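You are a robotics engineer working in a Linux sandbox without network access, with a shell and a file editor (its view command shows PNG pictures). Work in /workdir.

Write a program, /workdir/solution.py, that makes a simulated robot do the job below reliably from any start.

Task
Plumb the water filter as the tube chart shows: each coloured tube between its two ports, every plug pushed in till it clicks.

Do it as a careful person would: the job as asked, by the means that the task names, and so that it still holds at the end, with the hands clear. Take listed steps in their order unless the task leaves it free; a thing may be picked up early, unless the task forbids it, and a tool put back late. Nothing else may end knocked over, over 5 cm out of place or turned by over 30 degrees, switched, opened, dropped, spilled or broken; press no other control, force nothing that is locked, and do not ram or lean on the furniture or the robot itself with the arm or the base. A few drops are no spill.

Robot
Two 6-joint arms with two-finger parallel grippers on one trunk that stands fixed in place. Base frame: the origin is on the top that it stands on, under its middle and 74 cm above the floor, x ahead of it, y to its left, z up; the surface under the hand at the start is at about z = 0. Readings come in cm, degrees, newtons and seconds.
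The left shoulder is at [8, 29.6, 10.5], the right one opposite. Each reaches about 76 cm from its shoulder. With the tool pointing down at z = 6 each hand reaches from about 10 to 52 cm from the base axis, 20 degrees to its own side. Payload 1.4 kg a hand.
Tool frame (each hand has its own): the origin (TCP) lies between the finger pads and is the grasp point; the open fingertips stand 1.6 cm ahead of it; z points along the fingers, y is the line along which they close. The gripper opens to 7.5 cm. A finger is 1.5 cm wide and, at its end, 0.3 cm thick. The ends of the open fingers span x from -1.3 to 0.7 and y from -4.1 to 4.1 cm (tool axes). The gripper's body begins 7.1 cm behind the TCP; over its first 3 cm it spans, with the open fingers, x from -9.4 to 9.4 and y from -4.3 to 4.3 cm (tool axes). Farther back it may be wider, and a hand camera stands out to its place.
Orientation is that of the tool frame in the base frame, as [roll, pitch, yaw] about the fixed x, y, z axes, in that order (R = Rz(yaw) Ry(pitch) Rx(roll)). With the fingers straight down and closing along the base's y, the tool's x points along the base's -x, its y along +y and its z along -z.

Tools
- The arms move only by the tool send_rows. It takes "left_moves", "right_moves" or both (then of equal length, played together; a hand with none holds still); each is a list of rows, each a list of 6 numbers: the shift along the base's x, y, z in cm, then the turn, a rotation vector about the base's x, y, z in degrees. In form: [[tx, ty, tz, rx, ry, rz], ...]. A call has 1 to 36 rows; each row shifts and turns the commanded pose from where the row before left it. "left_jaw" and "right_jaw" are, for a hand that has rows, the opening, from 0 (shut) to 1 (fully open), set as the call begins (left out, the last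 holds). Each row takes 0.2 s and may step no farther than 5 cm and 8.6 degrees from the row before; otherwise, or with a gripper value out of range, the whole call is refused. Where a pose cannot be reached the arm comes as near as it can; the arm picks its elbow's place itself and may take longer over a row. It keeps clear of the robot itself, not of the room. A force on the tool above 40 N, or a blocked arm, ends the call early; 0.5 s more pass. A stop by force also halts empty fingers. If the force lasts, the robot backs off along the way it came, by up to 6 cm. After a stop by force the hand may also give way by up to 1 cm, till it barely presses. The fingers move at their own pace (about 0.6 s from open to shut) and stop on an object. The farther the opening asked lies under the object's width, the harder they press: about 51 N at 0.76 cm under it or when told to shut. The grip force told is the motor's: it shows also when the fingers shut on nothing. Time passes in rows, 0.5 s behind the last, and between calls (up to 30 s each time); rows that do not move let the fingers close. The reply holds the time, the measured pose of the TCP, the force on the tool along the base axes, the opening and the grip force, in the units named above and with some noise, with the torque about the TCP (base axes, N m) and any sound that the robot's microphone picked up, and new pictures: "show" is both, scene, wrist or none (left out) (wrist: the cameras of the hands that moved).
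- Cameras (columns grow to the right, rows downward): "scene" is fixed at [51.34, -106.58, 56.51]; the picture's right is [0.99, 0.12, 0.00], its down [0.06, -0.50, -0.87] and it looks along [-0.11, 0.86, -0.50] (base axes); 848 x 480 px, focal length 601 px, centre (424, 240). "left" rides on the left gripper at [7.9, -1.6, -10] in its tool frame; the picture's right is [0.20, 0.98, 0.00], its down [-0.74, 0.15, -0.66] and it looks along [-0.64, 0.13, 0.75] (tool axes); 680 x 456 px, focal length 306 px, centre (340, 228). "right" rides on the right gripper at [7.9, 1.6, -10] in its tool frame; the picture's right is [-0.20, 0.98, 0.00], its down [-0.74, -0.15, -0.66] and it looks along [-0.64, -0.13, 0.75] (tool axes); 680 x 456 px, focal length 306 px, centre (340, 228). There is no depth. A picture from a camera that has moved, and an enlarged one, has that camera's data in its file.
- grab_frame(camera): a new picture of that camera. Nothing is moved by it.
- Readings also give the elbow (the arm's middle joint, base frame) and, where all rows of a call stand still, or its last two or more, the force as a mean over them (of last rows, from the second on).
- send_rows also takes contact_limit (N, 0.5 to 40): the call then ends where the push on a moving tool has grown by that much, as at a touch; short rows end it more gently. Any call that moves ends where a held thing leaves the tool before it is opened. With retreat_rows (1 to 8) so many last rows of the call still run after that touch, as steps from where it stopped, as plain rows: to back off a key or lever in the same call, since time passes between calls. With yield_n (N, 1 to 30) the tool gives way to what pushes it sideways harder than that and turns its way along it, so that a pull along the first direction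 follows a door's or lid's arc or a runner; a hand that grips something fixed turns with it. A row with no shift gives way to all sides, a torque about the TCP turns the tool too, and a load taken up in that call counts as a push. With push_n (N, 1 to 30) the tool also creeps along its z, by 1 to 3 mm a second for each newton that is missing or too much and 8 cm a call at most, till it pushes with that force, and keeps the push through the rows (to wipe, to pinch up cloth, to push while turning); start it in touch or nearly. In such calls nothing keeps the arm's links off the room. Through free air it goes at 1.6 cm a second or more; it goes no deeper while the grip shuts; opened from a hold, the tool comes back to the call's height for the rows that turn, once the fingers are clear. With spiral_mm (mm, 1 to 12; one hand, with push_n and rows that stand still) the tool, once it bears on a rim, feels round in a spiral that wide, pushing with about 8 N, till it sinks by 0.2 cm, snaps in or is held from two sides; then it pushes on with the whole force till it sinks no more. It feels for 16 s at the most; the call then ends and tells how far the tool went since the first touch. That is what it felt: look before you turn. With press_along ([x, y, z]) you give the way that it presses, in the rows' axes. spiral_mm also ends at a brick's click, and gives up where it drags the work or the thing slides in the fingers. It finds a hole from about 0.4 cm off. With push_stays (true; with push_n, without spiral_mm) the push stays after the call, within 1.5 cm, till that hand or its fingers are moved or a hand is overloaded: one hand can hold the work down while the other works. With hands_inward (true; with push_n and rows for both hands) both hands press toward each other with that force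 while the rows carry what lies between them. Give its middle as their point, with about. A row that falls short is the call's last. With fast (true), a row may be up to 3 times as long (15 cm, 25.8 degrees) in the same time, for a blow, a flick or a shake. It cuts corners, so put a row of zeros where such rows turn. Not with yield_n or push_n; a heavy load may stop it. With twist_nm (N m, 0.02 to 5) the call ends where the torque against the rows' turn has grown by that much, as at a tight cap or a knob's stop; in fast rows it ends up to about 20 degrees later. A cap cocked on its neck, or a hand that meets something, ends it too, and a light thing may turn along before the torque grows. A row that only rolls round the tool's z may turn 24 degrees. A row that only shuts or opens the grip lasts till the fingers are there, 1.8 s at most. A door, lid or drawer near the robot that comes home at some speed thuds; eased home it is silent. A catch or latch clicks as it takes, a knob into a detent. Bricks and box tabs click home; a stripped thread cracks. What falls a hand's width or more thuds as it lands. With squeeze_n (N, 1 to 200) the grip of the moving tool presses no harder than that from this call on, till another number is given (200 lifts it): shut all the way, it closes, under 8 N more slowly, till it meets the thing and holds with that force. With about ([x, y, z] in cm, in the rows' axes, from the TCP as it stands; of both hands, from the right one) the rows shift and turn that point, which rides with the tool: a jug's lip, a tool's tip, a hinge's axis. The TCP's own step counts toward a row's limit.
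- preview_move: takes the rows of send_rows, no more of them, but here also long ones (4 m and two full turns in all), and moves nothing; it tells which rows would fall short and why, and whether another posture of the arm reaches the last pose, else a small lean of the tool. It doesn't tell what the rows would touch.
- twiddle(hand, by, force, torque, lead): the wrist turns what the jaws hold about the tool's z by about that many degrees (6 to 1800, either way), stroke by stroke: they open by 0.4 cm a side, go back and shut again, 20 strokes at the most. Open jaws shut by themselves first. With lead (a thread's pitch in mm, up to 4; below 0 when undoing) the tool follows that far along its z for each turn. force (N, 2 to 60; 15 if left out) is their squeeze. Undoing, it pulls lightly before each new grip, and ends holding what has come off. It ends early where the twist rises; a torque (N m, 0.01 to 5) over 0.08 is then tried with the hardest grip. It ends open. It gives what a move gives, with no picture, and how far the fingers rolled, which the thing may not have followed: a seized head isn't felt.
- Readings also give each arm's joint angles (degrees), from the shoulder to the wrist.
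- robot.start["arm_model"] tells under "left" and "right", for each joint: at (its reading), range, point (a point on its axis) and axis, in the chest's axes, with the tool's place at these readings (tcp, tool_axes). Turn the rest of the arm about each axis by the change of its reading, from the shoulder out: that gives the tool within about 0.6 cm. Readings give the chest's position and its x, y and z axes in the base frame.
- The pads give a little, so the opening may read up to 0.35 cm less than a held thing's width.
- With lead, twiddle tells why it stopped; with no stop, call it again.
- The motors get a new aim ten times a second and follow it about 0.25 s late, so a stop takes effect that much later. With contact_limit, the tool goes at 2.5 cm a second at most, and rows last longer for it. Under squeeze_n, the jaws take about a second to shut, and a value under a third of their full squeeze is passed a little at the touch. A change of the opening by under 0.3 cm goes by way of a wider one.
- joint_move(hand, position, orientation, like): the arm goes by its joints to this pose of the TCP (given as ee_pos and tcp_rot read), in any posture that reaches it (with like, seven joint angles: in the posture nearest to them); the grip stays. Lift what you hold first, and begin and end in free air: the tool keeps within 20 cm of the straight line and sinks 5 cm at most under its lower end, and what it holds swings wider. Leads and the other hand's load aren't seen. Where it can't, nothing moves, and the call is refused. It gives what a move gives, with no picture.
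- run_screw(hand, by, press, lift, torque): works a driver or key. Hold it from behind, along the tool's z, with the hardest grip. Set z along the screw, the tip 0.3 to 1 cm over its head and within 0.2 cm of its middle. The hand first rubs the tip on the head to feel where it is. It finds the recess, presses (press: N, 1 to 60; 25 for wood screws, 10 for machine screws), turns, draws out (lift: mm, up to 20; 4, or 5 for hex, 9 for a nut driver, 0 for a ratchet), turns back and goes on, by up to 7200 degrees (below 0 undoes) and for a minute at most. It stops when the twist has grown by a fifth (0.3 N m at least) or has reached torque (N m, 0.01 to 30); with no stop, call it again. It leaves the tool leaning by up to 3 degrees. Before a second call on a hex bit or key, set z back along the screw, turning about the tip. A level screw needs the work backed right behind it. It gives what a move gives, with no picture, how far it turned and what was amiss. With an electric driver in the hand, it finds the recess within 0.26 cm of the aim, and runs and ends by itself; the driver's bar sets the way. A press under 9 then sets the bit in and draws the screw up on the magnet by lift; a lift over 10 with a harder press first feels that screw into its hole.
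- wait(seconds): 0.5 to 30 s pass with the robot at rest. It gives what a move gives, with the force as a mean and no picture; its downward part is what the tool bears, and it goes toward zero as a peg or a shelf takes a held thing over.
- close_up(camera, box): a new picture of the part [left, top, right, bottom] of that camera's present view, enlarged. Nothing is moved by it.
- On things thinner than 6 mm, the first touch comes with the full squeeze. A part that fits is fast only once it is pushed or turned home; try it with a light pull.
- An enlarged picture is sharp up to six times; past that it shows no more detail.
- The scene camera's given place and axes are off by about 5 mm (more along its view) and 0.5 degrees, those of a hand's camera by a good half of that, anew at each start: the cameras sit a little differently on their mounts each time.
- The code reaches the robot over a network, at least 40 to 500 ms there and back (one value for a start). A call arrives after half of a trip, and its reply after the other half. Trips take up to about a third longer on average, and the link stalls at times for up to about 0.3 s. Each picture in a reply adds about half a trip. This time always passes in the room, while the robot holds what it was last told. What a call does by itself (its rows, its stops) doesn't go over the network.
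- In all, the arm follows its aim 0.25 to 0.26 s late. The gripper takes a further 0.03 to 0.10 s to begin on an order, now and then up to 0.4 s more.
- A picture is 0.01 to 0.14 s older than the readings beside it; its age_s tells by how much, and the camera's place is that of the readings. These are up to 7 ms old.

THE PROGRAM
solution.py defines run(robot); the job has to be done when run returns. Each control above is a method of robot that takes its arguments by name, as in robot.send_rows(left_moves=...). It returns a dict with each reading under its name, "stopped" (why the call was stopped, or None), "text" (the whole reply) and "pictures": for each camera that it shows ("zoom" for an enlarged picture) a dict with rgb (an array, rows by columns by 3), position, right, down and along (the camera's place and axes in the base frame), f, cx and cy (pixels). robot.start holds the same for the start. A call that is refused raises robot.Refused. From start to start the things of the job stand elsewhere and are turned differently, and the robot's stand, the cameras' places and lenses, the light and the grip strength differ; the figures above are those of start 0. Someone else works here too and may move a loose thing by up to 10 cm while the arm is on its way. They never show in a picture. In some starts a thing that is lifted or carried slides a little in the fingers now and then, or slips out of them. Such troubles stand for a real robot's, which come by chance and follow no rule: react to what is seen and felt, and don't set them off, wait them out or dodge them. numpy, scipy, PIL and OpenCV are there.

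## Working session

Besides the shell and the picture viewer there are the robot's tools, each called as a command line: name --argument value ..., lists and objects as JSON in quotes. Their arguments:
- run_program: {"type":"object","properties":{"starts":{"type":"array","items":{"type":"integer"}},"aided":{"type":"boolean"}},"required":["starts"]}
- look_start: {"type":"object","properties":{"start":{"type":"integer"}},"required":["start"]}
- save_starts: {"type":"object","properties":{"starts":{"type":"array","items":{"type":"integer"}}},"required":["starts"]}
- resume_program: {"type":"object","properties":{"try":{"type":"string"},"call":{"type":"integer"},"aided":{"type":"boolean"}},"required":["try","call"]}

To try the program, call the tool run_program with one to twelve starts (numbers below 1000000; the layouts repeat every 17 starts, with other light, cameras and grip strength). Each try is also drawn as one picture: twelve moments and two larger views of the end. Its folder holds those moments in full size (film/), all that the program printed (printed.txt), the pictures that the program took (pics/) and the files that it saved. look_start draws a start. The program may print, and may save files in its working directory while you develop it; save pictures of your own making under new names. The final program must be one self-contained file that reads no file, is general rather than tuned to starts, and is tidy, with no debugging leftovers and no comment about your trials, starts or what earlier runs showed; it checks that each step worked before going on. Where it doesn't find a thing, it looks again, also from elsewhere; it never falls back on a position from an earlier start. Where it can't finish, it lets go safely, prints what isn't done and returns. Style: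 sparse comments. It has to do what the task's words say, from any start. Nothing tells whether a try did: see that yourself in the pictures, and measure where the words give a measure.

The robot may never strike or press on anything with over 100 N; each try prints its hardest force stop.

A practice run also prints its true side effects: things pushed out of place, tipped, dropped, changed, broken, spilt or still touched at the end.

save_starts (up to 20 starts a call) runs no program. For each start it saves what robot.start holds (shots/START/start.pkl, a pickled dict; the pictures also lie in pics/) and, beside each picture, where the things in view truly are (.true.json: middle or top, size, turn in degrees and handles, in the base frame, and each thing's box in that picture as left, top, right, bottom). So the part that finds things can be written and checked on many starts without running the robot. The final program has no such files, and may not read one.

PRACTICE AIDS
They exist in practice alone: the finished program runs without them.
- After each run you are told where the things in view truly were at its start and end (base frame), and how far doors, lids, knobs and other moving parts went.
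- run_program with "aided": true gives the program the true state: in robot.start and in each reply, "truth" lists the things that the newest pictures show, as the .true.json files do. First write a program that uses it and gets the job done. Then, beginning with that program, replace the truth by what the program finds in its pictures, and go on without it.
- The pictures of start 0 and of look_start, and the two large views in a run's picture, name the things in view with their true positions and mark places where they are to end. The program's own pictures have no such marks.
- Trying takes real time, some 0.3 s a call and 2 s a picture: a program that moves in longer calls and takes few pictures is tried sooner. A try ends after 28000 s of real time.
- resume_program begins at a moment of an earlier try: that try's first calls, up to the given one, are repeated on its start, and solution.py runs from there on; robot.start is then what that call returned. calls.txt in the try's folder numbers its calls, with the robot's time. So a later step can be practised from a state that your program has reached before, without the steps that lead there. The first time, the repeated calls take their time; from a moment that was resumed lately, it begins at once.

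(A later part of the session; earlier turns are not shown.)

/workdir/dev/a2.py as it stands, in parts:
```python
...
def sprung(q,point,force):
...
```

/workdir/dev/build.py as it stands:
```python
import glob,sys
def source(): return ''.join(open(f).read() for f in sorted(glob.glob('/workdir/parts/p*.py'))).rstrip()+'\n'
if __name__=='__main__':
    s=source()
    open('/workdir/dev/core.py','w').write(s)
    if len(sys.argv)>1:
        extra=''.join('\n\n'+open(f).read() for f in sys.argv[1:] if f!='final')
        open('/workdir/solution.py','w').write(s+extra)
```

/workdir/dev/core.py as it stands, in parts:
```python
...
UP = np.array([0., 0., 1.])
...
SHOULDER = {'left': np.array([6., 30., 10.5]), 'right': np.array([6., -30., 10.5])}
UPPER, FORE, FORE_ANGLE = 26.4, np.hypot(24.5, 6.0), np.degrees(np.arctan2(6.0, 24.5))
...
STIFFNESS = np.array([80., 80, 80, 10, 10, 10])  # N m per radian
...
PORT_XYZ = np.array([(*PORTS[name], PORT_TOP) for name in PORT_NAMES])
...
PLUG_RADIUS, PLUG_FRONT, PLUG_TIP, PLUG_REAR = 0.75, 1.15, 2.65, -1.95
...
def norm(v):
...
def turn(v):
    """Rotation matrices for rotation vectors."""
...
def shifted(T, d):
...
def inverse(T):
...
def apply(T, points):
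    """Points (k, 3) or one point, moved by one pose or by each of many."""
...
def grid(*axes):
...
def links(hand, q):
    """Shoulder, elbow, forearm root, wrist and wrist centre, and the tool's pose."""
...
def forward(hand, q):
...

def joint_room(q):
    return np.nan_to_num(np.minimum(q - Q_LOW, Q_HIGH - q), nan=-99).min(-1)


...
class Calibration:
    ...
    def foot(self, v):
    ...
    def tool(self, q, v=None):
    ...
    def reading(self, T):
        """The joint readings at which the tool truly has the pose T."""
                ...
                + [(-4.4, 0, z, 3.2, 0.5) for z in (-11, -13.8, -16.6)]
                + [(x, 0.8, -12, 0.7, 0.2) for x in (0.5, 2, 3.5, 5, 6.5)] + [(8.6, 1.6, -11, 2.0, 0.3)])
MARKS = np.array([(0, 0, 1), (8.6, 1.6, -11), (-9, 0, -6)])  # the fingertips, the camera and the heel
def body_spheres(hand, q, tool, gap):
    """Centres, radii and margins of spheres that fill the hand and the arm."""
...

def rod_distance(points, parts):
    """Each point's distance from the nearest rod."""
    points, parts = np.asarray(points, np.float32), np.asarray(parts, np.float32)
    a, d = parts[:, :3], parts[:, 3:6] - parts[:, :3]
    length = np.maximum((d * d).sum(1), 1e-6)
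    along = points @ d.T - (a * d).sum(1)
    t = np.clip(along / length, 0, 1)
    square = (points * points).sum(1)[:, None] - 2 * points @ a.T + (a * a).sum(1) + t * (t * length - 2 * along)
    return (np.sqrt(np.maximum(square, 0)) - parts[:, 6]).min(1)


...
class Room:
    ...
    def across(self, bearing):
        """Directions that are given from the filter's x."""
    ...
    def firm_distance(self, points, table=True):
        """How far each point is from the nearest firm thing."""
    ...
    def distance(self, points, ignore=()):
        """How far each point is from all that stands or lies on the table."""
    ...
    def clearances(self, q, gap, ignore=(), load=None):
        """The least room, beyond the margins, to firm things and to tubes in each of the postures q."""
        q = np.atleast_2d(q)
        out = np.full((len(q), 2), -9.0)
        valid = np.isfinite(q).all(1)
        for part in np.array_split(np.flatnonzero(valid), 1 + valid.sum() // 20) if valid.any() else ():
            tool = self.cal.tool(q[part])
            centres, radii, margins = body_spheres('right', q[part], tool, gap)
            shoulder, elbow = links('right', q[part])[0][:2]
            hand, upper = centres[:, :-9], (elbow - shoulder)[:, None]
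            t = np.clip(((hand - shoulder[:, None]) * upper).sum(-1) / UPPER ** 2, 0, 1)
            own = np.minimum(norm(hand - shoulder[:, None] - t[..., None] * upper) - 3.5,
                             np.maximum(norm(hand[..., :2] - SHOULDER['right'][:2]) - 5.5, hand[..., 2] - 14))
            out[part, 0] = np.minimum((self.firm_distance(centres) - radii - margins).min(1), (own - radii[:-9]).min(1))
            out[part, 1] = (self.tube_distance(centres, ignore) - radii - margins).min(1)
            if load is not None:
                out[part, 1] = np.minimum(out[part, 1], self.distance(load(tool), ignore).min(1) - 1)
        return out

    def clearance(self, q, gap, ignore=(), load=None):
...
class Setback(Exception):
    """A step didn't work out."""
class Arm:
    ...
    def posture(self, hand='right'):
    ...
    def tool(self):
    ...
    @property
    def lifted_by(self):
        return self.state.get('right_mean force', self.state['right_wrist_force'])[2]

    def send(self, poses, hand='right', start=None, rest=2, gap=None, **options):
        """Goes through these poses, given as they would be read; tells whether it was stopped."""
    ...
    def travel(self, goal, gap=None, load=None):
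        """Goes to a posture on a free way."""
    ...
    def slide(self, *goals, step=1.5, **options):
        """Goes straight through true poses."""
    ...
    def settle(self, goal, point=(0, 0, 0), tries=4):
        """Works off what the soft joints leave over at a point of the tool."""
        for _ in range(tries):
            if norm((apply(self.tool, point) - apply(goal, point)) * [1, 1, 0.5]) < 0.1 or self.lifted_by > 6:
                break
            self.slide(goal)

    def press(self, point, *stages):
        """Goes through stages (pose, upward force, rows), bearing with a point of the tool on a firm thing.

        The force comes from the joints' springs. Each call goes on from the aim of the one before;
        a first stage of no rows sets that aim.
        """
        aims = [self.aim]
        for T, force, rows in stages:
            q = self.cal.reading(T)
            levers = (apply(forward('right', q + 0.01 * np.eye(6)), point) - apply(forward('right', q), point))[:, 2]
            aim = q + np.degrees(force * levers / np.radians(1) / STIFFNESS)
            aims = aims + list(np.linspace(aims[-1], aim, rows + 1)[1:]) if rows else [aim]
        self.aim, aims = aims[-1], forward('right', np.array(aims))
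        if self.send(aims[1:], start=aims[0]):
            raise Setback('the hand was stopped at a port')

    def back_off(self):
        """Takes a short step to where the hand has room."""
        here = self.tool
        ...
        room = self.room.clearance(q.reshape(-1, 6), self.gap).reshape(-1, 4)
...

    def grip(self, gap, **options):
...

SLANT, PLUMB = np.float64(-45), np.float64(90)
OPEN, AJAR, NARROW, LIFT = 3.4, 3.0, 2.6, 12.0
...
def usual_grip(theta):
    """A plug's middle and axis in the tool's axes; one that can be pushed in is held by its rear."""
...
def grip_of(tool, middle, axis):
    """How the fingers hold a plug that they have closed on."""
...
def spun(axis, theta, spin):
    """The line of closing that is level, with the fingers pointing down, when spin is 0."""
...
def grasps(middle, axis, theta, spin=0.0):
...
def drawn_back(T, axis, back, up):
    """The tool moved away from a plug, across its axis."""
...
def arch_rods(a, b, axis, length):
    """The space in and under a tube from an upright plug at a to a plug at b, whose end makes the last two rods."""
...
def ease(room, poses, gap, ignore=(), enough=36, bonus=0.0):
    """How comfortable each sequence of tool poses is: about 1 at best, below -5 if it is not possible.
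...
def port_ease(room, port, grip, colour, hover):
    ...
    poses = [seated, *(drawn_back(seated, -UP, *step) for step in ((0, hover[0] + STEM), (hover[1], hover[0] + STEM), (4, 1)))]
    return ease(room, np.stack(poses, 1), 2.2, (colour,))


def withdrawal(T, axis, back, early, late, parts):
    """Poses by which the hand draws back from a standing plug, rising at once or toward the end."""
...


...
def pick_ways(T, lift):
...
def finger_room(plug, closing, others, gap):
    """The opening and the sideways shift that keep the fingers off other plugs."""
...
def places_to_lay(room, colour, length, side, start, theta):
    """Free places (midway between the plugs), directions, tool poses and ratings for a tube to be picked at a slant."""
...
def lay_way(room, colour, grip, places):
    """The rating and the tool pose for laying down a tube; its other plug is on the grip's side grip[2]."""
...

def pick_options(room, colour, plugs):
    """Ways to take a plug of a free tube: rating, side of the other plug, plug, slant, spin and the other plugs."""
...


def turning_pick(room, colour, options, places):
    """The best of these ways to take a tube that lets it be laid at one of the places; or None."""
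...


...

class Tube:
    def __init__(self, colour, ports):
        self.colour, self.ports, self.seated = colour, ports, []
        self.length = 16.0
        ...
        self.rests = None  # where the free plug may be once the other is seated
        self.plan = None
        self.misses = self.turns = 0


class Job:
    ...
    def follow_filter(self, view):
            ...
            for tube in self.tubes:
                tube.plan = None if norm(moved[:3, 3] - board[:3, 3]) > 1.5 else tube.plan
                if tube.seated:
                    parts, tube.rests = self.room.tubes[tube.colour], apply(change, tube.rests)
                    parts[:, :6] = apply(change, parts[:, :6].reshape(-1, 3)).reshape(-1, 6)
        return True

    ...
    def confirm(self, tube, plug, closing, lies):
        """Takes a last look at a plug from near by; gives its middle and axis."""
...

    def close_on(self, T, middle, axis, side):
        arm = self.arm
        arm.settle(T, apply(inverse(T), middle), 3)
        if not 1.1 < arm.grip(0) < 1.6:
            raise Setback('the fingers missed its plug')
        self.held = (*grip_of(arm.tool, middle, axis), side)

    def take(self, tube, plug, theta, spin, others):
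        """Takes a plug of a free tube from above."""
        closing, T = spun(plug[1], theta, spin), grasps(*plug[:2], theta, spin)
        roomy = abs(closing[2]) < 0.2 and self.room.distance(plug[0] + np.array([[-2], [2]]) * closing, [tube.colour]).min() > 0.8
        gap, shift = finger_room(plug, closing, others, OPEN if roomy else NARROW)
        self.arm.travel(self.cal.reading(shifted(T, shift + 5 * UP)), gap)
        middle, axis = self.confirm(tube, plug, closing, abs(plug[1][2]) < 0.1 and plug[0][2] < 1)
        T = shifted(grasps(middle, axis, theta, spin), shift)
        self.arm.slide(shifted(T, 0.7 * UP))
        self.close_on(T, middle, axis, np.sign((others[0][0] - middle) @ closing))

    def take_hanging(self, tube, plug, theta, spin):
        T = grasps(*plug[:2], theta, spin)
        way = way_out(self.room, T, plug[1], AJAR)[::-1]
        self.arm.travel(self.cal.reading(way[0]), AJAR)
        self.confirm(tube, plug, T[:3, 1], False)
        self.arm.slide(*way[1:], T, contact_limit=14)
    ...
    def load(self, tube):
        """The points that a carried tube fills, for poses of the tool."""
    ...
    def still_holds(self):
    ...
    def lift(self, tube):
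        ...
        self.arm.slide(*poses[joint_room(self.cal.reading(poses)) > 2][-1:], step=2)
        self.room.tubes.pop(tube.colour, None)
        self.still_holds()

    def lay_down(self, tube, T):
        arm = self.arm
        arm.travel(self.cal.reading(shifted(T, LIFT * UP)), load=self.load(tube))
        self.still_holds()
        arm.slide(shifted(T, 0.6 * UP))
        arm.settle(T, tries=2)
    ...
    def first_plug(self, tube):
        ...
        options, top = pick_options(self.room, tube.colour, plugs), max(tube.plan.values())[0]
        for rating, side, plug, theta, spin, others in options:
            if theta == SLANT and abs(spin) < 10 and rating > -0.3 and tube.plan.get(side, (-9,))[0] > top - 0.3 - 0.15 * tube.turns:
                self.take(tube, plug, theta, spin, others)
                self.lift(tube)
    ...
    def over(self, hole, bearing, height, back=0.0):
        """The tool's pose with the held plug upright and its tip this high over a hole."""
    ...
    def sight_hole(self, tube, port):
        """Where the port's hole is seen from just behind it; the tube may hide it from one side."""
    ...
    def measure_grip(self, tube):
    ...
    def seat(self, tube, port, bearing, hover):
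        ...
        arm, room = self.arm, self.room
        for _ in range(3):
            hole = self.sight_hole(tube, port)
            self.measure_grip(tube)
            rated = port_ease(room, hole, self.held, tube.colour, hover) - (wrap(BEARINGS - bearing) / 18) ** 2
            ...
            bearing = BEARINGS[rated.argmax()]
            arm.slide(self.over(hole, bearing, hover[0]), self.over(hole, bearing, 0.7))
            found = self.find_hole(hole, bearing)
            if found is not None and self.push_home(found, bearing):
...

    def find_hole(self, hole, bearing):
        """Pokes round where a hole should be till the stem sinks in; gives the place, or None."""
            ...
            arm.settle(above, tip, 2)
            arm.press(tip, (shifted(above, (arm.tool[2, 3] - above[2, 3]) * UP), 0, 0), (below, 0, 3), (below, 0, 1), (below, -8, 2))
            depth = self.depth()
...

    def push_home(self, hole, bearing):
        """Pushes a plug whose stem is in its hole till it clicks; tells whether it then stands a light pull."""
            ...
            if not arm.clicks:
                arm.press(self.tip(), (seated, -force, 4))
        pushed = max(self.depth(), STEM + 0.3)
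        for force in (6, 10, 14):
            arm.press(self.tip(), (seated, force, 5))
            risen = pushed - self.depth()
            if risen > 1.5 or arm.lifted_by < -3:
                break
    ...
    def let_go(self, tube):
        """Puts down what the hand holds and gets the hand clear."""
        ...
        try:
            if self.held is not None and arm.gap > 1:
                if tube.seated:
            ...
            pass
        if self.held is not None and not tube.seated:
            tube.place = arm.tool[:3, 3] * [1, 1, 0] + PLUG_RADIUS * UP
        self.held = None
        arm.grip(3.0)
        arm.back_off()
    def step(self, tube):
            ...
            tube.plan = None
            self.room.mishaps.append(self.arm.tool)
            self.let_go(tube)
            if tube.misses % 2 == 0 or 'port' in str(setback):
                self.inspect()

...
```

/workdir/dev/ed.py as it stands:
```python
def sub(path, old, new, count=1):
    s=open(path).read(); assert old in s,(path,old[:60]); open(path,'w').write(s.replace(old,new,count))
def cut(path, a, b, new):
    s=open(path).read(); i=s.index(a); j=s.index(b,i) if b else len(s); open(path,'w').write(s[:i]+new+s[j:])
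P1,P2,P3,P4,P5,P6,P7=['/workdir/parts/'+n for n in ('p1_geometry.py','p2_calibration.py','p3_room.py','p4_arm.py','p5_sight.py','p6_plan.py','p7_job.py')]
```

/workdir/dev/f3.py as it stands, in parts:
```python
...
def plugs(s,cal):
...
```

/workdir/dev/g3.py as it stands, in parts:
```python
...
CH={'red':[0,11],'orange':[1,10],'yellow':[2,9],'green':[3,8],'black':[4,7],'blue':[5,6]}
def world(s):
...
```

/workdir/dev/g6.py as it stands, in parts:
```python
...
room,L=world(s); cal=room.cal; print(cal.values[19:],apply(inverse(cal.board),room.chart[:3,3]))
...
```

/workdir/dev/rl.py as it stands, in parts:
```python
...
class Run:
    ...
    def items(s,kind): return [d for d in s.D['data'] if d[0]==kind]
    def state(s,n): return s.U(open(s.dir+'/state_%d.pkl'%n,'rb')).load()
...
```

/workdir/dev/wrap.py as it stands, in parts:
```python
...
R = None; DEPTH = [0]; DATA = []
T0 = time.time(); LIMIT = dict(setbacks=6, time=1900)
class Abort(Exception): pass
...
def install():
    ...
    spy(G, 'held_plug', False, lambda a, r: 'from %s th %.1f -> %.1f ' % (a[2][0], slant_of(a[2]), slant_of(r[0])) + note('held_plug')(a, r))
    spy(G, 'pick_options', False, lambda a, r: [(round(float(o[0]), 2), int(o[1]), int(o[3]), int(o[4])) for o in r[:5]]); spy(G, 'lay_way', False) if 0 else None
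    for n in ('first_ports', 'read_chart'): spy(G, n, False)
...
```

```bash
cd /workdir/dev; echo '{}' > plan.json
python3 - <<'E'
from ed import *
# springs
sub(P1,'''def joint_room(q):''','''def sprung(q, point, wrench):
    """The right arm's aims at which its joints' springs bear a force and a torque (N cm) at a point of the tool."""
    here, moved = forward('right', q)[..., None, :, :], forward('right', q[..., None, :] + 0.01 * np.eye(6))
    twist = moved[..., :3, :3] @ np.swapaxes(here[..., :3, :3], -1, -2)
    motion = np.concatenate([apply(moved, point) - apply(here, point), twist[..., [2, 0, 1], [1, 2, 0]]], -1)
    return q - np.degrees(motion @ wrench / np.radians(1) / STIFFNESS)


def joint_room(q):''')
sub(P3,'''[(8.6, 1.6, -11, 2.0, 0.3)])''','''[(8.6, 1.6, -11, 1.7, 0.2)])''')
cut(P3,'''            shoulder, elbow = links('right', q[part])[0][:2]''','''            out[part, 1] = (self.tube''','''            out[part, 0] = np.minimum((self.firm_distance(centres) - radii - margins).min(1), own_room(q[part], centres, radii))
''')
sub(P3,'''def rod_distance(''','''def own_room(q, centres, radii):
    """How far the right hand keeps from its own upper arm and foot."""
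    shoulder, elbow = links('right', q)[0][:2]
    hand, upper = centres[:, :-9], (elbow - shoulder)[:, None]
    t = np.clip(((hand - shoulder[:, None]) * upper).sum(-1) / UPPER ** 2, 0, 1)
    return (np.minimum(norm(hand - shoulder[:, None] - t[..., None] * upper) - 3.5,
                       np.maximum(norm(hand[..., :2] - SHOULDER['right'][:2]) - 5.5, hand[..., 2] - 14)) - radii[:-9]).min(1)


def rod_distance(''')
cut(P4,'''            q = self.cal.reading(T)
            levers''','''    def back_off''','''            aim = sprung(self.cal.reading(T), point, np.array([0, 0, force, 0, 0, 0]))
            aims = aims + list(np.linspace(aims[-1], aim, rows + 1)[1:]) if rows else [aim]
        self.aim, aims = aims[-1], forward('right', np.array(aims))
        if self.send(aims[1:], start=aims[0]):
            raise Setback('the hand was stopped at a port')
        if 'out of reach' in self.state['text']:
            self.aim = sprung(self.posture(), np.zeros(3), np.r_[self.force, 100 * np.array(self.state['right_torque'])])

''')
sub(P4,'''Goes through stages (pose, upward force, rows), bearing with a point of the tool on a firm thing.''','''Goes through stages (pose, downward push, rows), bearing with a point of the tool on a firm thing.''')
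sub(P4,'''    def lifted_by(self):
        return self.state.get('right_mean force', self.state['right_wrist_force'])[2]''','''    def force(self):
        return self.state.get('right_mean force', self.state['right_wrist_force'])''')
sub(P4,'self.lifted_by > 6','self.force[2] > 6')
sub(P7,'arm.lifted_by < -3','arm.force[2] < -3')
sub(P7,'(below, -8, 2)','(below, 8, 2)')
sub(P7,'(seated, -force, 4)','(seated, force, 4)')
sub(P7,'(seated, force, 5)','(seated, -force, 5)')
cut(P6,'''    return ease(room, np.stack(poses, 1), 2.2, (colour,))''','''def withdrawal''','''    aims = sprung(np.nan_to_num(room.cal.reading(seated)), grip[0] + PLUG_TIP * grip[1], np.array([0, 0, 23, 0, 0, 0]))
    strain = np.minimum(own_room(aims, *body_spheres('right', aims, forward('right', aims), 1.3)[:2]) - 1.5, joint_room(aims) / 3)
    return ease(room, np.stack(poses, 1), 2.2, (colour,), bonus=0.25 * np.clip(strain, -4, 0))


''')
sub(P7,'''            tube.plan = None
            self.room.mishaps.append(self.arm.tool)
            self.let_go(tube)
''','''            self.room.mishaps.append(self.arm.tool)
            self.let_go(tube)
            tube.plan = None
''')
E
cat g5.py g6.py g4.py; grep -n "tube.plan" ../parts/p7*.py
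```

```text
from g3 import *
def loadf(held,ln): return lambda tool: densify(hanging_line(apply(tool,held[0]),tool[:,:3,:3]@held[1],held[2]*tool[:,:3,1],ln))
def lifted(cal,T):
    h=np.arange(0,LIFT+1-T[2,3]+PLUG_RADIUS); P=shifted(T,h[:,None]*UP); return P[joint_room(cal.reading(P))>2][-1]
def rt(room,a,b,load):
    t=time.time(); w=room.route(room.cal.reading(a),room.cal.reading(b),1.3,load)
    if w is None: return 'NOWAY %.0fs %s'%(time.time()-t,room.clearance(room.cal.reading(np.array([a,b])),1.3,(),load))
    q=np.concatenate([joint_line(x,y,2) for x,y in zip(w,w[1:])]); T=room.cal.tool(q)
    return 'n%d len%.0f zmax%.0f ld%.1f %.0fs'%(len(w),norm(np.diff(w,axis=0)).sum(),T[:,2,3].max(),room.distance(load(T)).min(),time.time()-t)
for s in (list(map(int,sys.argv[1:])) or sorted(W)):
    room,L=world(s); cal=room.cal; print('start',s)
    for c,ports in CH.items():
        plugs=W[s][2][c][0]; ln=L[c]; plan=first_ports(room,c,np.array(ports),ln)
        if not plan: print(c,'NO PLAN')
        else:
          side=max(plan,key=plan.get); opts=pick_options(room,c,plugs)
          P=[np.concatenate(v) for v in zip(*[places_to_lay(room,c,ln,side,plugs[0][0],th) for th in (SLANT,PLUMB)])]
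          o=turning_pick(room,c,opts,P); out=' '.join('%+d:%.1f p%d b%d'%(k,v[0],v[1],wrap(v[2])) for k,v in plan.items())
          room.tubes.pop(c)
          if o:
            held=(*usual_grip(o[3]),o[1]); r,T=lay_way(room,c,held,P)
            out+=' | '+rt(room,lifted(cal,grasps(*o[2][:2],o[3],o[4])),shifted(T,LIFT*UP),loadf(held,ln))
          P=places_to_lay(room,c,ln,side,plugs[0][0],SLANT); rated=ease(room,P[2],2.6,(c,),12,P[3]) if len(P[0]) else np.array([-9])
          if rated.max()<-5: out+=' | NO SLANT PLACE'
          else:
            held=(*usual_grip(SLANT),side); _,port,b=plan[side]
            H=drawn_back(holding(held,apply(cal.board,PORT_XYZ[port])+(PLUG_TIP+FIRST[0])*UP,-UP,room.across(b)),-UP,FIRST[1],0)
            out+=' | '+rt(room,lifted(cal,P[2][rated.argmax(),0]),H,loadf(held,ln))
          print(' %-6s'%c,out,flush=True)
        a,b=apply(room.cal.board,PORT_XYZ[ports])+1.15*UP; room.tubes[c]=arch_rods(a,b,-UP,ln); room.plugged|=set(ports)
from g3 import *
s=int(sys.argv[1]); upto=sys.argv[2]
room,L=world(s); cal=room.cal; print(cal.values[19:],apply(inverse(cal.board),room.chart[:3,3]))
for c,ports in CH.items():
    if c==upto: break
    a,b=apply(room.cal.board,PORT_XYZ[ports])+1.15*UP; room.tubes[c]=arch_rods(a,b,-UP,L[c]); room.plugged|=set(ports)
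print('    ',''.join('%3d'%(wrap(b)/10) for b in BEARINGS))
for p in CH[upto]:
  P=apply(cal.board,PORT_XYZ[p]); print(PORT_NAMES[p],P)
  for th in (-50.,-45.,-40.,-35.,-30.,-25.,-15.):
    g=usual_grip(np.float64(th)); seated=holding(g,P+PLUG_FRONT*UP,-UP,room.across(BEARINGS)); row=''
    for T in seated:
        h=FIRST if th==-45 else SECOND
        poses=np.array([T,*(drawn_back(T,-UP,*st) for st in ((0,h[0]+STEM),(h[1],h[0]+STEM),(4,1)))]); q=cal.reading(poses); jr=np.nan_to_num(np.minimum(q-Q_LOW,Q_HIGH-q),nan=-99)
        if jr.min()<4: row+=' J%d'%(jr.min(0).argmin()+1) if jr.min()>-99 else '  .'
        else:
            f,t=room.clearances(q,2.2,(upto,)).min(0); row+='  F' if f<-.25 else ' t%d'%min(9,-t*3) if t<-.3 else '  f' if f<0 else '  +'
    print('%4d'%th,row)
from g3 import *
for s in (list(map(int,sys.argv[1:])) or sorted(W)):
    room,L=world(s); print('start',s)
    for c,ports in CH.items():
        plugs=W[s][2][c][0]; t=time.time(); ln=L[c]
        opts=pick_options(room,c,plugs); t1=time.time()-t; t=time.time()
        P=[np.concatenate(v) for v in zip(*[places_to_lay(room,c,ln,1,plugs[0][0],th) for th in (SLANT,PLUMB)])]; t2=time.time()-t; t=time.time()
        o=turning_pick(room,c,opts,P); t3=time.time()-t
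        if o is None: print(' %-6s NONE'%c,[(p[0][:2],p[1][:2]) for p in plugs],[(round(o[0],2),o[3],o[4]) for o in opts])
        else:
            r,T=lay_way(room,c,(*usual_grip(o[3]),o[1]),P)
            print(' %-6s'%c,o[2][0][:2],'n%d pick %.2f th %d sp %d'%(len(opts),o[0],o[3],o[4]),'lay %.2f'%r,T[:2,3],'P%d %.1f %.1f %.1f'%(len(P[0]),t1,t2,t3))
        a,b=apply(room.cal.board,PORT_XYZ[ports])+1.15*UP; room.tubes[c]=arch_rods(a,b,-UP,ln)
93:                tube.plan = None if norm(moved[:3, 3] - board[:3, 3]) > 1.5 else tube.plan
220:        side = max(tube.plan, key=tube.plan.get)
227:        tube.plan = tube.plan or first_ports(self.room, tube.colour, tube.ports, tube.length)
228:        if not tube.plan:
230:        options, top = pick_options(self.room, tube.colour, plugs), max(tube.plan.values())[0]
232:            if theta == SLANT and abs(spin) < 10 and rating > -0.3 and tube.plan.get(side, (-9,))[0] > top - 0.3 - 0.15 * tube.turns:
235:                _, port, bearing = tube.plan[side]
412:            tube.plan = None
```

```bash
cd /workdir/dev; python3 - <<'E'
from ed import *
sub(P6,"np.float64(-45), np.float64(90)","np.float64(-41), np.float64(90)")
cut(P6,'def pick_options','def turning_pick','''def lies_flat(plug):
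    return abs(plug[1][2]) < 0.2 and plug[0][2] < 1.5


def pick_options(room, colour, plugs):
    """Ways to take a plug of a free tube: rating, side of the other plug, plug, slant, spin, skew, other plugs.

    A lying plug may be taken at a skew; the closing fingers then turn it.
    """
    options = []
    for plug in plugs:
        others = [other for other in plugs if other is not plug] or [(room.tubes[colour][:, :3].mean(0),)]
        for low, high in ((60, 95), (100, 115), (120, 135), (-130, -100), (-95, -75), (-70, -15), (SLANT, SLANT)):
            theta, spin, skew = grid(np.arange(low, high + 1, 5.), np.arange(-180, 180, 7.5), np.arange(-40, 41, 10.))
            keep = (skew == 0) | (abs(spin) < 10) & (abs(theta) > 70) & lies_flat(plug)
            theta, spin, skew = theta[keep], spin[keep], skew[keep]
            T = grasps(plug[0], turn(skew[:, None] * UP) @ plug[1], theta, spin)
            askew = abs(T[:, 2, 1]) + np.maximum(T[:, 2, 2] + 0.3, 0)
            bonus = -3 * askew - abs(skew) / 60 - abs(abs(theta) - 90) / 150 + 0.1 * min(plug[2] - 0.6, 0)
            rated = ease(room, pick_ways(T, 9)[askew < 0.7], NARROW, (colour,), 5, bonus[askew < 0.7])
            if rated.size and rated.max() > -5:
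                k = np.flatnonzero(askew < 0.7)[rated.argmax()]
                side = np.sign(T[k, :3, 1] @ (others[0][0] - plug[0]))
                options.append((rated.max(), side, plug, theta[k], spin[k], skew[k], others))
    return sorted(options, key=lambda option: -option[0])


''')
cut(P7,'    def close_on','    def take_hanging','''    def close_on(self, T, middle, axis, side):
        arm = self.arm
        arm.settle(T, apply(inverse(T), middle), 3)
        if not 0.3 < arm.grip(0) < 1.6:
            raise Setback('the fingers missed its plug')
        self.held = (*grip_of(arm.tool, middle + 1.7 * axis * (arm.gap < 0.8), axis), side)
        if arm.gap < 1.1:
            raise Setback('the fingers closed behind its plug')

    def take(self, tube, plug, theta, spin, skew, others):
        """Takes a plug of a free tube from above."""
        aimed, wide = turn(skew * UP) @ plug[1], OPEN + abs(skew) / 40
        closing, T = spun(aimed, theta, spin), grasps(plug[0], aimed, theta, spin)
        roomy = self.room.distance(plug[0] + np.array([[-0.6], [0.6]]) * wide * closing, [tube.colour]).min() > 0.8
        gap, shift = finger_room(plug, closing, others, wide if roomy and abs(closing[2]) < 0.2 else wide - OPEN + NARROW)
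        self.arm.travel(self.cal.reading(shifted(T, shift + 5 * UP)), gap)
        middle, axis = self.confirm(tube, plug, spun(plug[1], theta, spin), lies_flat(plug))
        aimed = turn(skew * UP) @ axis
        T = shifted(grasps(middle, aimed, theta, spin), shift)
        self.arm.slide(drawn_back(T, aimed, -1.6 * np.sign(theta), 0))
        self.close_on(T, middle, aimed, np.sign((others[0][0] - middle) @ closing))

''')
sub(P7,'''        for rating, side, plug, theta, spin, others in options:
            if theta == SLANT and abs(spin) < 10 and rating > -0.3 and tube.plan.get(side, (-9,))[0] > top - 0.3 - 0.15 * tube.turns:
                self.take(tube, plug, theta, spin, others)''','''        for rating, side, plug, theta, spin, skew, others in options:
            if theta == SLANT and abs(spin) < 10 and rating > -0.3 and tube.plan.get(side, (-9,))[0] > top - 0.3 - 0.15 * tube.turns:
                self.take(tube, plug, theta, spin, skew, others)''')
sub(P7,'''        side = max(tube.plan, key=tube.plan.get)
        places = [places_to_lay(self.room, tube.colour, tube.length, side, start, theta)''','''        places = [places_to_lay(self.room, tube.colour, tube.length, tube.side, start, theta)''')
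sub(P7,'''        options, top = pick_options(self.room, tube.colour, plugs), max(tube.plan.values())[0]
''','''        tube.side = max(tube.plan, key=tube.plan.get)
        options, top = pick_options(self.room, tube.colour, plugs), tube.plan[tube.side][0]
''')
sub(P7,'''        self.plan = None
''','''        self.plan, self.side = None, 1
''')
# pokes
cut(P7,'        for _ in range(3):\n            hole = self.sight_hole','            self.measure_grip(tube)','''        odds = (1 + ((POKES[:, 0] + 0.05) / 0.22) ** 2 + (POKES[:, 1] / 0.18) ** 2) ** -1.7
        for _ in range(3):
            hole = self.sight_hole(tube, port)
''')
sub(P7,'self.find_hole(hole, bearing)','self.find_hole(hole, bearing, odds)')
cut(P7,'    def find_hole','    def push_home','''    def find_hole(self, hole, bearing, odds):
        """Pokes round where a hole should be till the stem sinks in; gives the place, or None.

        The odds of each place of POKES fall as it is tried.
        """
        arm, tip = self.arm, self.tip()
        axes = self.room.across(bearing + np.array([90, 0]))
        spots, catch = hole + POKES @ axes, np.exp(-(norm(POKES[:, None] - POKES) / 0.2) ** 2)
        aim, arm.clicks, rim = spots[(catch @ odds).argmax()], 0, 9
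        arm.slide(self.over(aim, bearing, 0.7))
        for _ in range(7):
            above, below = self.over(aim, bearing, 0.5), self.over(aim, bearing, -0.45)
            arm.settle(above, tip, 2)
            arm.press(tip, (shifted(above, (arm.tool[2, 3] - above[2, 3]) * UP), 0, 0), (below, 0, 3), (below, 0, 1), (below, 8, 2))
            depth = self.depth()
            rim = min(rim, depth)
            if depth > min(0.7, rim + 0.5) or arm.clicks:
                return aim
            self.still_holds()
            odds *= 1 - 0.9 * np.exp(-(norm((spots - apply(arm.tool, tip) - 0.12 * axes[0])[:, :2]) / 0.19) ** 4)
            aim = spots[(catch @ odds).argmax()]
            arm.press(tip, (shifted(above, 0.3 * UP), 0, 3), (self.over(aim, bearing, 0.7), 0, 2))
        return None

''')
sub(P7,"arm.slide(self.over(hole, bearing, hover[0]), self.over(hole, bearing, 0.7))","arm.slide(self.over(hole, bearing, hover[0]), rest=0)")
sub(P7,'''

class Tube:''','''POKES = np.stack(grid(*[np.arange(-0.7, 0.71, 0.07)] * 2), 1)  # places ahead of and beside a hole as seen


class Tube:''')
sub(P7,"if self.held is not None and arm.gap > 1:","if self.held is not None and arm.gap > 0.3:")
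E
grep -n "still_holds\|rest=0" ../parts/p7*.py
```

```text
198:    def still_holds(self):
208:        self.still_holds()
213:        self.still_holds()
306:        self.still_holds()
325:            arm.slide(self.over(hole, bearing, hover[0]), rest=0)
360:            self.still_holds()
379:        self.still_holds()
```

```bash
cd /workdir/dev; python3 - <<'E'
from ed import *
sub(P7,", rest=0)",")")
sub(P7,'''    def still_holds(self):
        if not 1.05 < self.arm.gap < 1.6:''','''    def still_holds(self, least=1.05):
        if not least < self.arm.gap < 1.6:''')
sub(P7,'''        self.room.tubes.pop(tube.colour, None)
        self.still_holds()''','''        self.room.tubes.pop(tube.colour, None)
        self.still_holds(0.3)''')
sub(P7,'''load=self.load(tube))
        self.still_holds()
        arm.slide(shifted(T, 0.6''','''load=self.load(tube))
        self.still_holds(0.3)
        arm.slide(shifted(T, 0.6''')
sub('g5.py',"grasps(*o[2][:2],o[3],o[4])","grasps(o[2][0],turn(o[5]*UP)@o[2][1],o[3],o[4])")
sub('g5.py',"held=(*usual_grip(o[3]),o[1]); r,T=lay_way(room,c,held,P)","held=(*usual_grip(o[3]),o[1]); r,T=lay_way(room,c,held,P); out+=' | pick %.1f %d %d %d lay %.1f'%(o[0],o[3],o[4],o[5],r)")
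sub('wrap.py',"int(o[3]), int(o[4]))","int(o[3]), int(o[4]), int(o[5]))")
E
python3 build.py; export OMP_NUM_THREADS=1 OPENBLAS_NUM_THREADS=1; (timeout 560 python3 g5.py 0 6 13 2 > /tmp/o1.txt 2>&1 &  timeout 560 python3 g5.py 5 1 3 4 > /tmp/o2.txt 2>&1; wait); cat /tmp/o1.txt /tmp/o2.txt
```

```text
start 0
 red    +1:1.8 p11 b-170 -1:2.3 p11 b-30 | pick 0.9 110 0 0 lay -0.4 | n3 len119 zmax38 ld3.8 0s | n4 len139 zmax31 ld2.1 1s
 orange +1:-0.5 p10 b-180 -1:1.3 p10 b-40 | pick 0.5 -95 0 20 lay -0.0 | n4 len208 zmax47 ld2.9 2s | n4 len154 zmax26 ld2.0 1s
 yellow -1:1.5 p9 b-50 | pick 1.0 105 0 0 lay -0.1 | n2 len86 zmax14 ld5.7 0s | n3 len177 zmax36 ld2.0 1s
 green  +1:-0.0 p3 b-100 -1:1.9 p8 b-60 | pick 0.8 95 0 10 lay -0.3 | n5 len302 zmax45 ld0.7 4s | n4 len171 zmax28 ld2.3 1s
 black  +1:1.7 p4 b-100 -1:-0.1 p7 b-60 | pick 0.8 125 0 0 lay -0.5 | n3 len166 zmax18 ld5.1 0s | n3 len189 zmax25 ld3.9 0s
 blue   +1:2.5 p5 b-90 -1:0.0 p6 b-80 | pick 1.0 -90 0 0 lay 0.4 | n4 len199 zmax39 ld-2.9 4s | n4 len191 zmax36 ld3.1 3s
start 6
 red    +1:2.2 p0 b-30 -1:2.6 p11 b-30 | pick 0.7 135 0 0 lay -0.5 | n3 len117 zmax24 ld4.0 0s | n3 len156 zmax23 ld2.1 0s
 orange +1:2.1 p1 b-40 -1:1.5 p10 b-40 | pick 0.3 75 7 10 lay 0.5 | n4 len245 zmax36 ld3.1 2s | n3 len160 zmax37 ld1.7 2s
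 yellow +1:1.6 p2 b-40 -1:1.6 p9 b-50 | pick 0.9 115 0 0 lay -0.5 | n3 len85 zmax25 ld4.0 0s | n3 len179 zmax23 ld2.0 1s
 green  +1:1.4 p3 b-60 -1:1.7 p8 b-60 | pick 1.0 95 0 0 lay -0.3 | n4 len178 zmax28 ld-0.0 2s | n3 len174 zmax22 ld2.3 1s
 black  +1:1.0 p4 b-70 -1:-1.6 p4 b-70 | pick -1.5 130 -30 0 lay -0.6 | n3 len132 zmax37 ld4.7 1s | n3 len167 zmax19 ld2.3 0s
 blue   +1:2.6 p5 b-70 -1:-2.4 p6 b-70 | pick 0.9 70 0 0 lay 0.6 | n4 len256 zmax33 ld3.6 2s | n4 len182 zmax34 ld3.4 3s
start 13
 red    +1:2.4 p0 b-30 -1:2.8 p11 b-30 | pick 0.7 115 0 10 lay -0.7 | n3 len152 zmax30 ld4.4 0s | n3 len195 zmax23 ld2.1 0s
 orange +1:1.9 p1 b-40 -1:1.8 p10 b-40 | pick 0.3 -95 7 0 lay 0.1 | n4 len207 zmax48 ld2.9 4s | n3 len170 zmax38 ld1.7 2s
 yellow +1:1.5 p2 b-40 -1:1.6 p9 b-50 | pick 1.0 105 0 0 lay -0.4 | n2 len61 zmax14 ld4.0 0s | n3 len152 zmax26 ld2.0 0s
 green  +1:1.6 p3 b-60 -1:1.6 p8 b-60 | pick 0.5 -95 0 0 lay 0.2 | n2 len148 zmax14 ld-4.0 0s | n3 len170 zmax23 ld2.3 1s
 black  +1:0.9 p4 b-70 -1:-0.7 p4 b-70 | pick -1.1 110 -30 0 lay -0.6 | n3 len128 zmax33 ld3.6 1s | n3 len164 zmax20 ld2.3 0s
 blue   +1:2.4 p5 b-70 -1:-2.2 p6 b-70 | pick 0.8 -105 0 10 lay -0.0 | NOWAY 16s [2.86 4.41] | n4 len190 zmax32 ld3.2 4s
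start 2
 red    +1:2.6 p0 b10 -1:3.1 p11 b0 | pick 1.0 105 0 0 lay -0.2 | n2 len77 zmax14 ld8.0 0s | n3 len162 zmax39 ld2.9 2s
 orange +1:3.1 p1 b0 -1:2.4 p10 b-10 | pick 0.6 125 0 -10 lay -0.7 | n4 len149 zmax41 ld3.2 2s | n3 len194 zmax31 ld2.9 2s
 yellow +1:2.5 p2 b-10 -1:2.1 p9 b-20 | pick 1.0 90 0 0 lay 0.4 | n2 len87 zmax14 ld5.2 0s | n3 len160 zmax29 ld2.6 1s
 green  +1:1.8 p3 b-30 -1:2.2 p8 b-40 | pick 1.0 95 0 0 lay 0.0 | n4 len213 zmax39 ld4.7 3s | n4 len217 zmax50 ld2.0 6s
 black  +1:1.1 p4 b-50 -1:2.5 p7 b-40 | pick 0.6 130 0 10 lay -0.4 | n2 len123 zmax18 ld6.4 0s | n3 len155 zmax21 ld4.3 0s
 blue   +1:2.2 p5 b-60 -1:1.3 p6 b-70 | pick 0.4 100 0 -20 lay -0.1 | n3 len205 zmax49 ld2.9 1s | n3 len201 zmax52 ld3.7 1s
start 5
 red    +1:2.5 p0 b10 -1:3.1 p11 b0 | pick 0.5 -95 0 -30 lay 0.1 | n3 len123 zmax33 ld3.3 1s | n4 len131 zmax29 ld2.9 2s
 orange +1:3.1 p1 b0 -1:2.4 p10 b-10 | pick 0.8 130 0 0 lay -0.4 | n4 len149 zmax26 ld2.0 1s | n4 len158 zmax29 ld2.9 2s
 yellow +1:2.7 p2 b-10 -1:2.1 p9 b-20 | pick 1.0 90 0 0 lay 0.5 | n2 len74 zmax14 ld9.7 0s | n3 len141 zmax30 ld2.6 1s
 green  +1:2.4 p3 b-30 -1:2.2 p8 b-40 | pick 0.9 95 0 0 lay 0.2 | n2 len102 zmax14 ld3.9 0s | n3 len172 zmax20 ld1.8 15s
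 black  +1:2.5 p4 b-30 -1:2.8 p7 b-40 | pick 0.9 105 0 0 lay 0.2 | n2 len82 zmax14 ld7.1 0s | n3 len143 zmax23 ld4.0 0s
 blue   +1:2.6 p5 b-60 -1:1.5 p6 b-70 | pick 0.6 95 0 0 lay 0.5 | n2 len103 zmax14 ld6.9 0s | n4 len210 zmax55 ld4.0 2s
start 1
 red    +1:2.2 p0 b10 -1:2.9 p11 b0 | pick 0.6 -95 0 0 lay 0.1 | n2 len60 zmax14 ld5.6 0s | n3 len169 zmax41 ld2.9 1s
 orange +1:3.1 p1 b0 -1:2.3 p10 b-10 | pick 0.1 130 0 -40 lay -0.6 | n4 len129 zmax29 ld4.3 1s | n3 len180 zmax29 ld2.9 1s
 yellow +1:2.7 p2 b-10 -1:2.2 p9 b-20 | pick 0.8 -110 0 -10 lay -0.0 | n2 len83 zmax16 ld4.9 0s | n3 len163 zmax19 ld2.6 0s
 green  +1:2.5 p3 b-30 -1:2.1 p8 b-30 | pick 1.0 105 0 0 lay -0.5 | n3 len58 zmax20 ld3.4 0s | n3 len162 zmax16 ld1.8 1s
 black  +1:2.5 p4 b-30 -1:2.8 p7 b-40 | pick -0.1 -95 -15 0 lay 0.2 | n2 len72 zmax14 ld8.7 0s | n3 len135 zmax22 ld3.8 0s
 blue   +1:2.2 p5 b-60 -1:1.4 p6 b-40 | pick 0.9 110 0 0 lay -0.5 | n3 len86 zmax20 ld3.0 0s | n4 len195 zmax43 ld3.2 2s
start 3
 red    +1:2.8 p0 b-20 -1:2.7 p11 b-20 | pick 0.9 120 0 0 lay -0.3 | n3 len132 zmax25 ld3.4 1s | n3 len134 zmax28 ld2.2 0s
 orange +1:2.4 p1 b-30 -1:2.2 p10 b-30 | pick 0.9 120 0 0 lay -0.5 | n3 len192 zmax48 ld3.3 1s | n3 len190 zmax51 ld2.1 2s
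 yellow +1:1.9 p2 b-40 -1:1.8 p9 b-40 | pick 1.0 105 0 0 lay -0.3 | n3 len85 zmax21 ld4.8 0s | n3 len155 zmax36 ld1.7 1s
 green  +1:2.2 p3 b-60 -1:2.1 p8 b-50 | pick 0.1 -85 0 20 lay 0.6 | n3 len164 zmax23 ld-5.5 0s | n2 len159 zmax14 ld1.7 0s
 black  +1:2.0 p4 b-70 -1:-0.2 p4 b-70 | pick 0.6 135 0 -10 lay -0.4 | n3 len138 zmax28 ld4.7 1s | n3 len173 zmax23 ld2.3 0s
 blue   +1:2.8 p5 b-70 -1:0.7 p6 b-70 | pick 0.8 95 0 0 lay 0.2 | n3 len237 zmax48 ld4.0 2s | n4 len173 zmax37 ld3.4 3s
Traceback (most recent call last):
  File "/workdir/dev/g5.py", line 11, in <module>
    room,L=world(s); cal=room.cal; print('start',s)
           ~~~~~^^^
  File "/workdir/dev/g3.py", line 5, in world
    cal=cals[s][1]; room=Room(cal,PARKED); room.chart=W[s][1]; L={}
        ~~~~^^^
KeyError: 4
```

```bash
cd /workdir/dev; python3 - <<'E'
from ed import *
sub(P6,"(abs(spin) < 10) & (abs(theta) > 70)","(abs(spin) < 25) & (abs(theta) > 70)")
sub(P6,"0.1 * min(plug[2] - 0.6, 0)","0.1 * min(plug[2] - 0.6, 0)")
sub(P7,'''        T = shifted(grasps(middle, aimed, theta, spin), shift)
''','''        T = shifted(grasps(middle, aimed, theta, spin), shift - 0.5 * abs(closing[2]) * lies_flat(plug) * UP)
''')
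sub(P4,'''    def back_off(self):''','''    def sink(self):
        """Lowers the hand straight down as far as it has room."""
        poses = shifted(self.tool, -np.arange(1, self.tool[2, 3])[:, None] * UP)
        q = self.cal.reading(poses)
        free = np.cumprod((self.room.clearance(q, self.gap) > 0.3) & (joint_room(q) > 0)).sum()
        if free:
            self.send(forward('right', q[1:free:2]), contact_limit=8)

    def back_off(self):''')
sub(P7,'''        if self.held is not None and not tube.seated:
            tube.place''','''        if self.held is not None and not tube.seated:
            if arm.gap > 0.3:
                arm.sink()
            tube.place''')
sub('wrap.py',"LIMIT = dict(setbacks=6, time=1900)","LIMIT = dict(setbacks=12, time=2600)")
E
python3 build.py; cat > a3.py <<'E'
from g3 import *
for s in (6,13):
    room,L=world(s)
    for c,ports in CH.items():
        if c=='black': break
        a,b=apply(room.cal.board,PORT_XYZ[ports])+1.15*UP; room.tubes[c]=arch_rods(a,b,-UP,L[c]); room.plugged|=set(ports)
    t=time.time(); o=pick_options(room,c,W[s][2][c][0]); print(time.time()-t,[(round(k[0],2),k[2][0][:2],k[3:6]) for k in o])
E
python3 a3.py | sed 's/np.float64//g'; python3 build.py wrap.py
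```

```text
0.24080753326416016 [((-1.51), array([ 69.74, -24.27]), ((130.0), (-30.0), (0.0)))]
0.35489654541015625 [((-0.96), array([ 65.19, -25.37]), ((120.0), (-22.5), (20.0))), ((-1.13), array([ 65.19, -25.37]), ((110.0), (-30.0), (0.0))), ((-1.27), array([ 68.95, -21.79]), ((125.0), (-30.0), (0.0)))]
```

run_program --starts '[0,2,5,6,9,13]' --aided true

```text
start 0: the simulator could not run this start; take another

start 2: the simulator could not run this start; take another

start 5: the simulator could not run this start; take another

start 6: the simulator could not run this start; take another

start 9: the simulator could not run this start; take another

start 13: the simulator could not run this start; take another
```

```bash
cd /workdir; ls runs | tail -8; for d in runs/025*; do echo $d; ls $d | head -30 | tr '\n' ' '; tail -3 $d/log.txt | cut -c1-200; done; free -m; uptime
```

```text
023_start6
023_start9
024_start11
024_start13
024_start2
024_start3
024_start5
024_start6
runs/025*
               total        used        free      shared  buff/cache   available
Mem:            3987         330        3548          13         331        3657
Swap:              0           0           0
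 00:51:21 up  6:46,  0 users,  load average: 0.53, 0.77, 0.79ls: cannot access 'runs/025*': No such file or directory
tail: cannot open 'runs/025*/log.txt' for reading: No such file or directory
```

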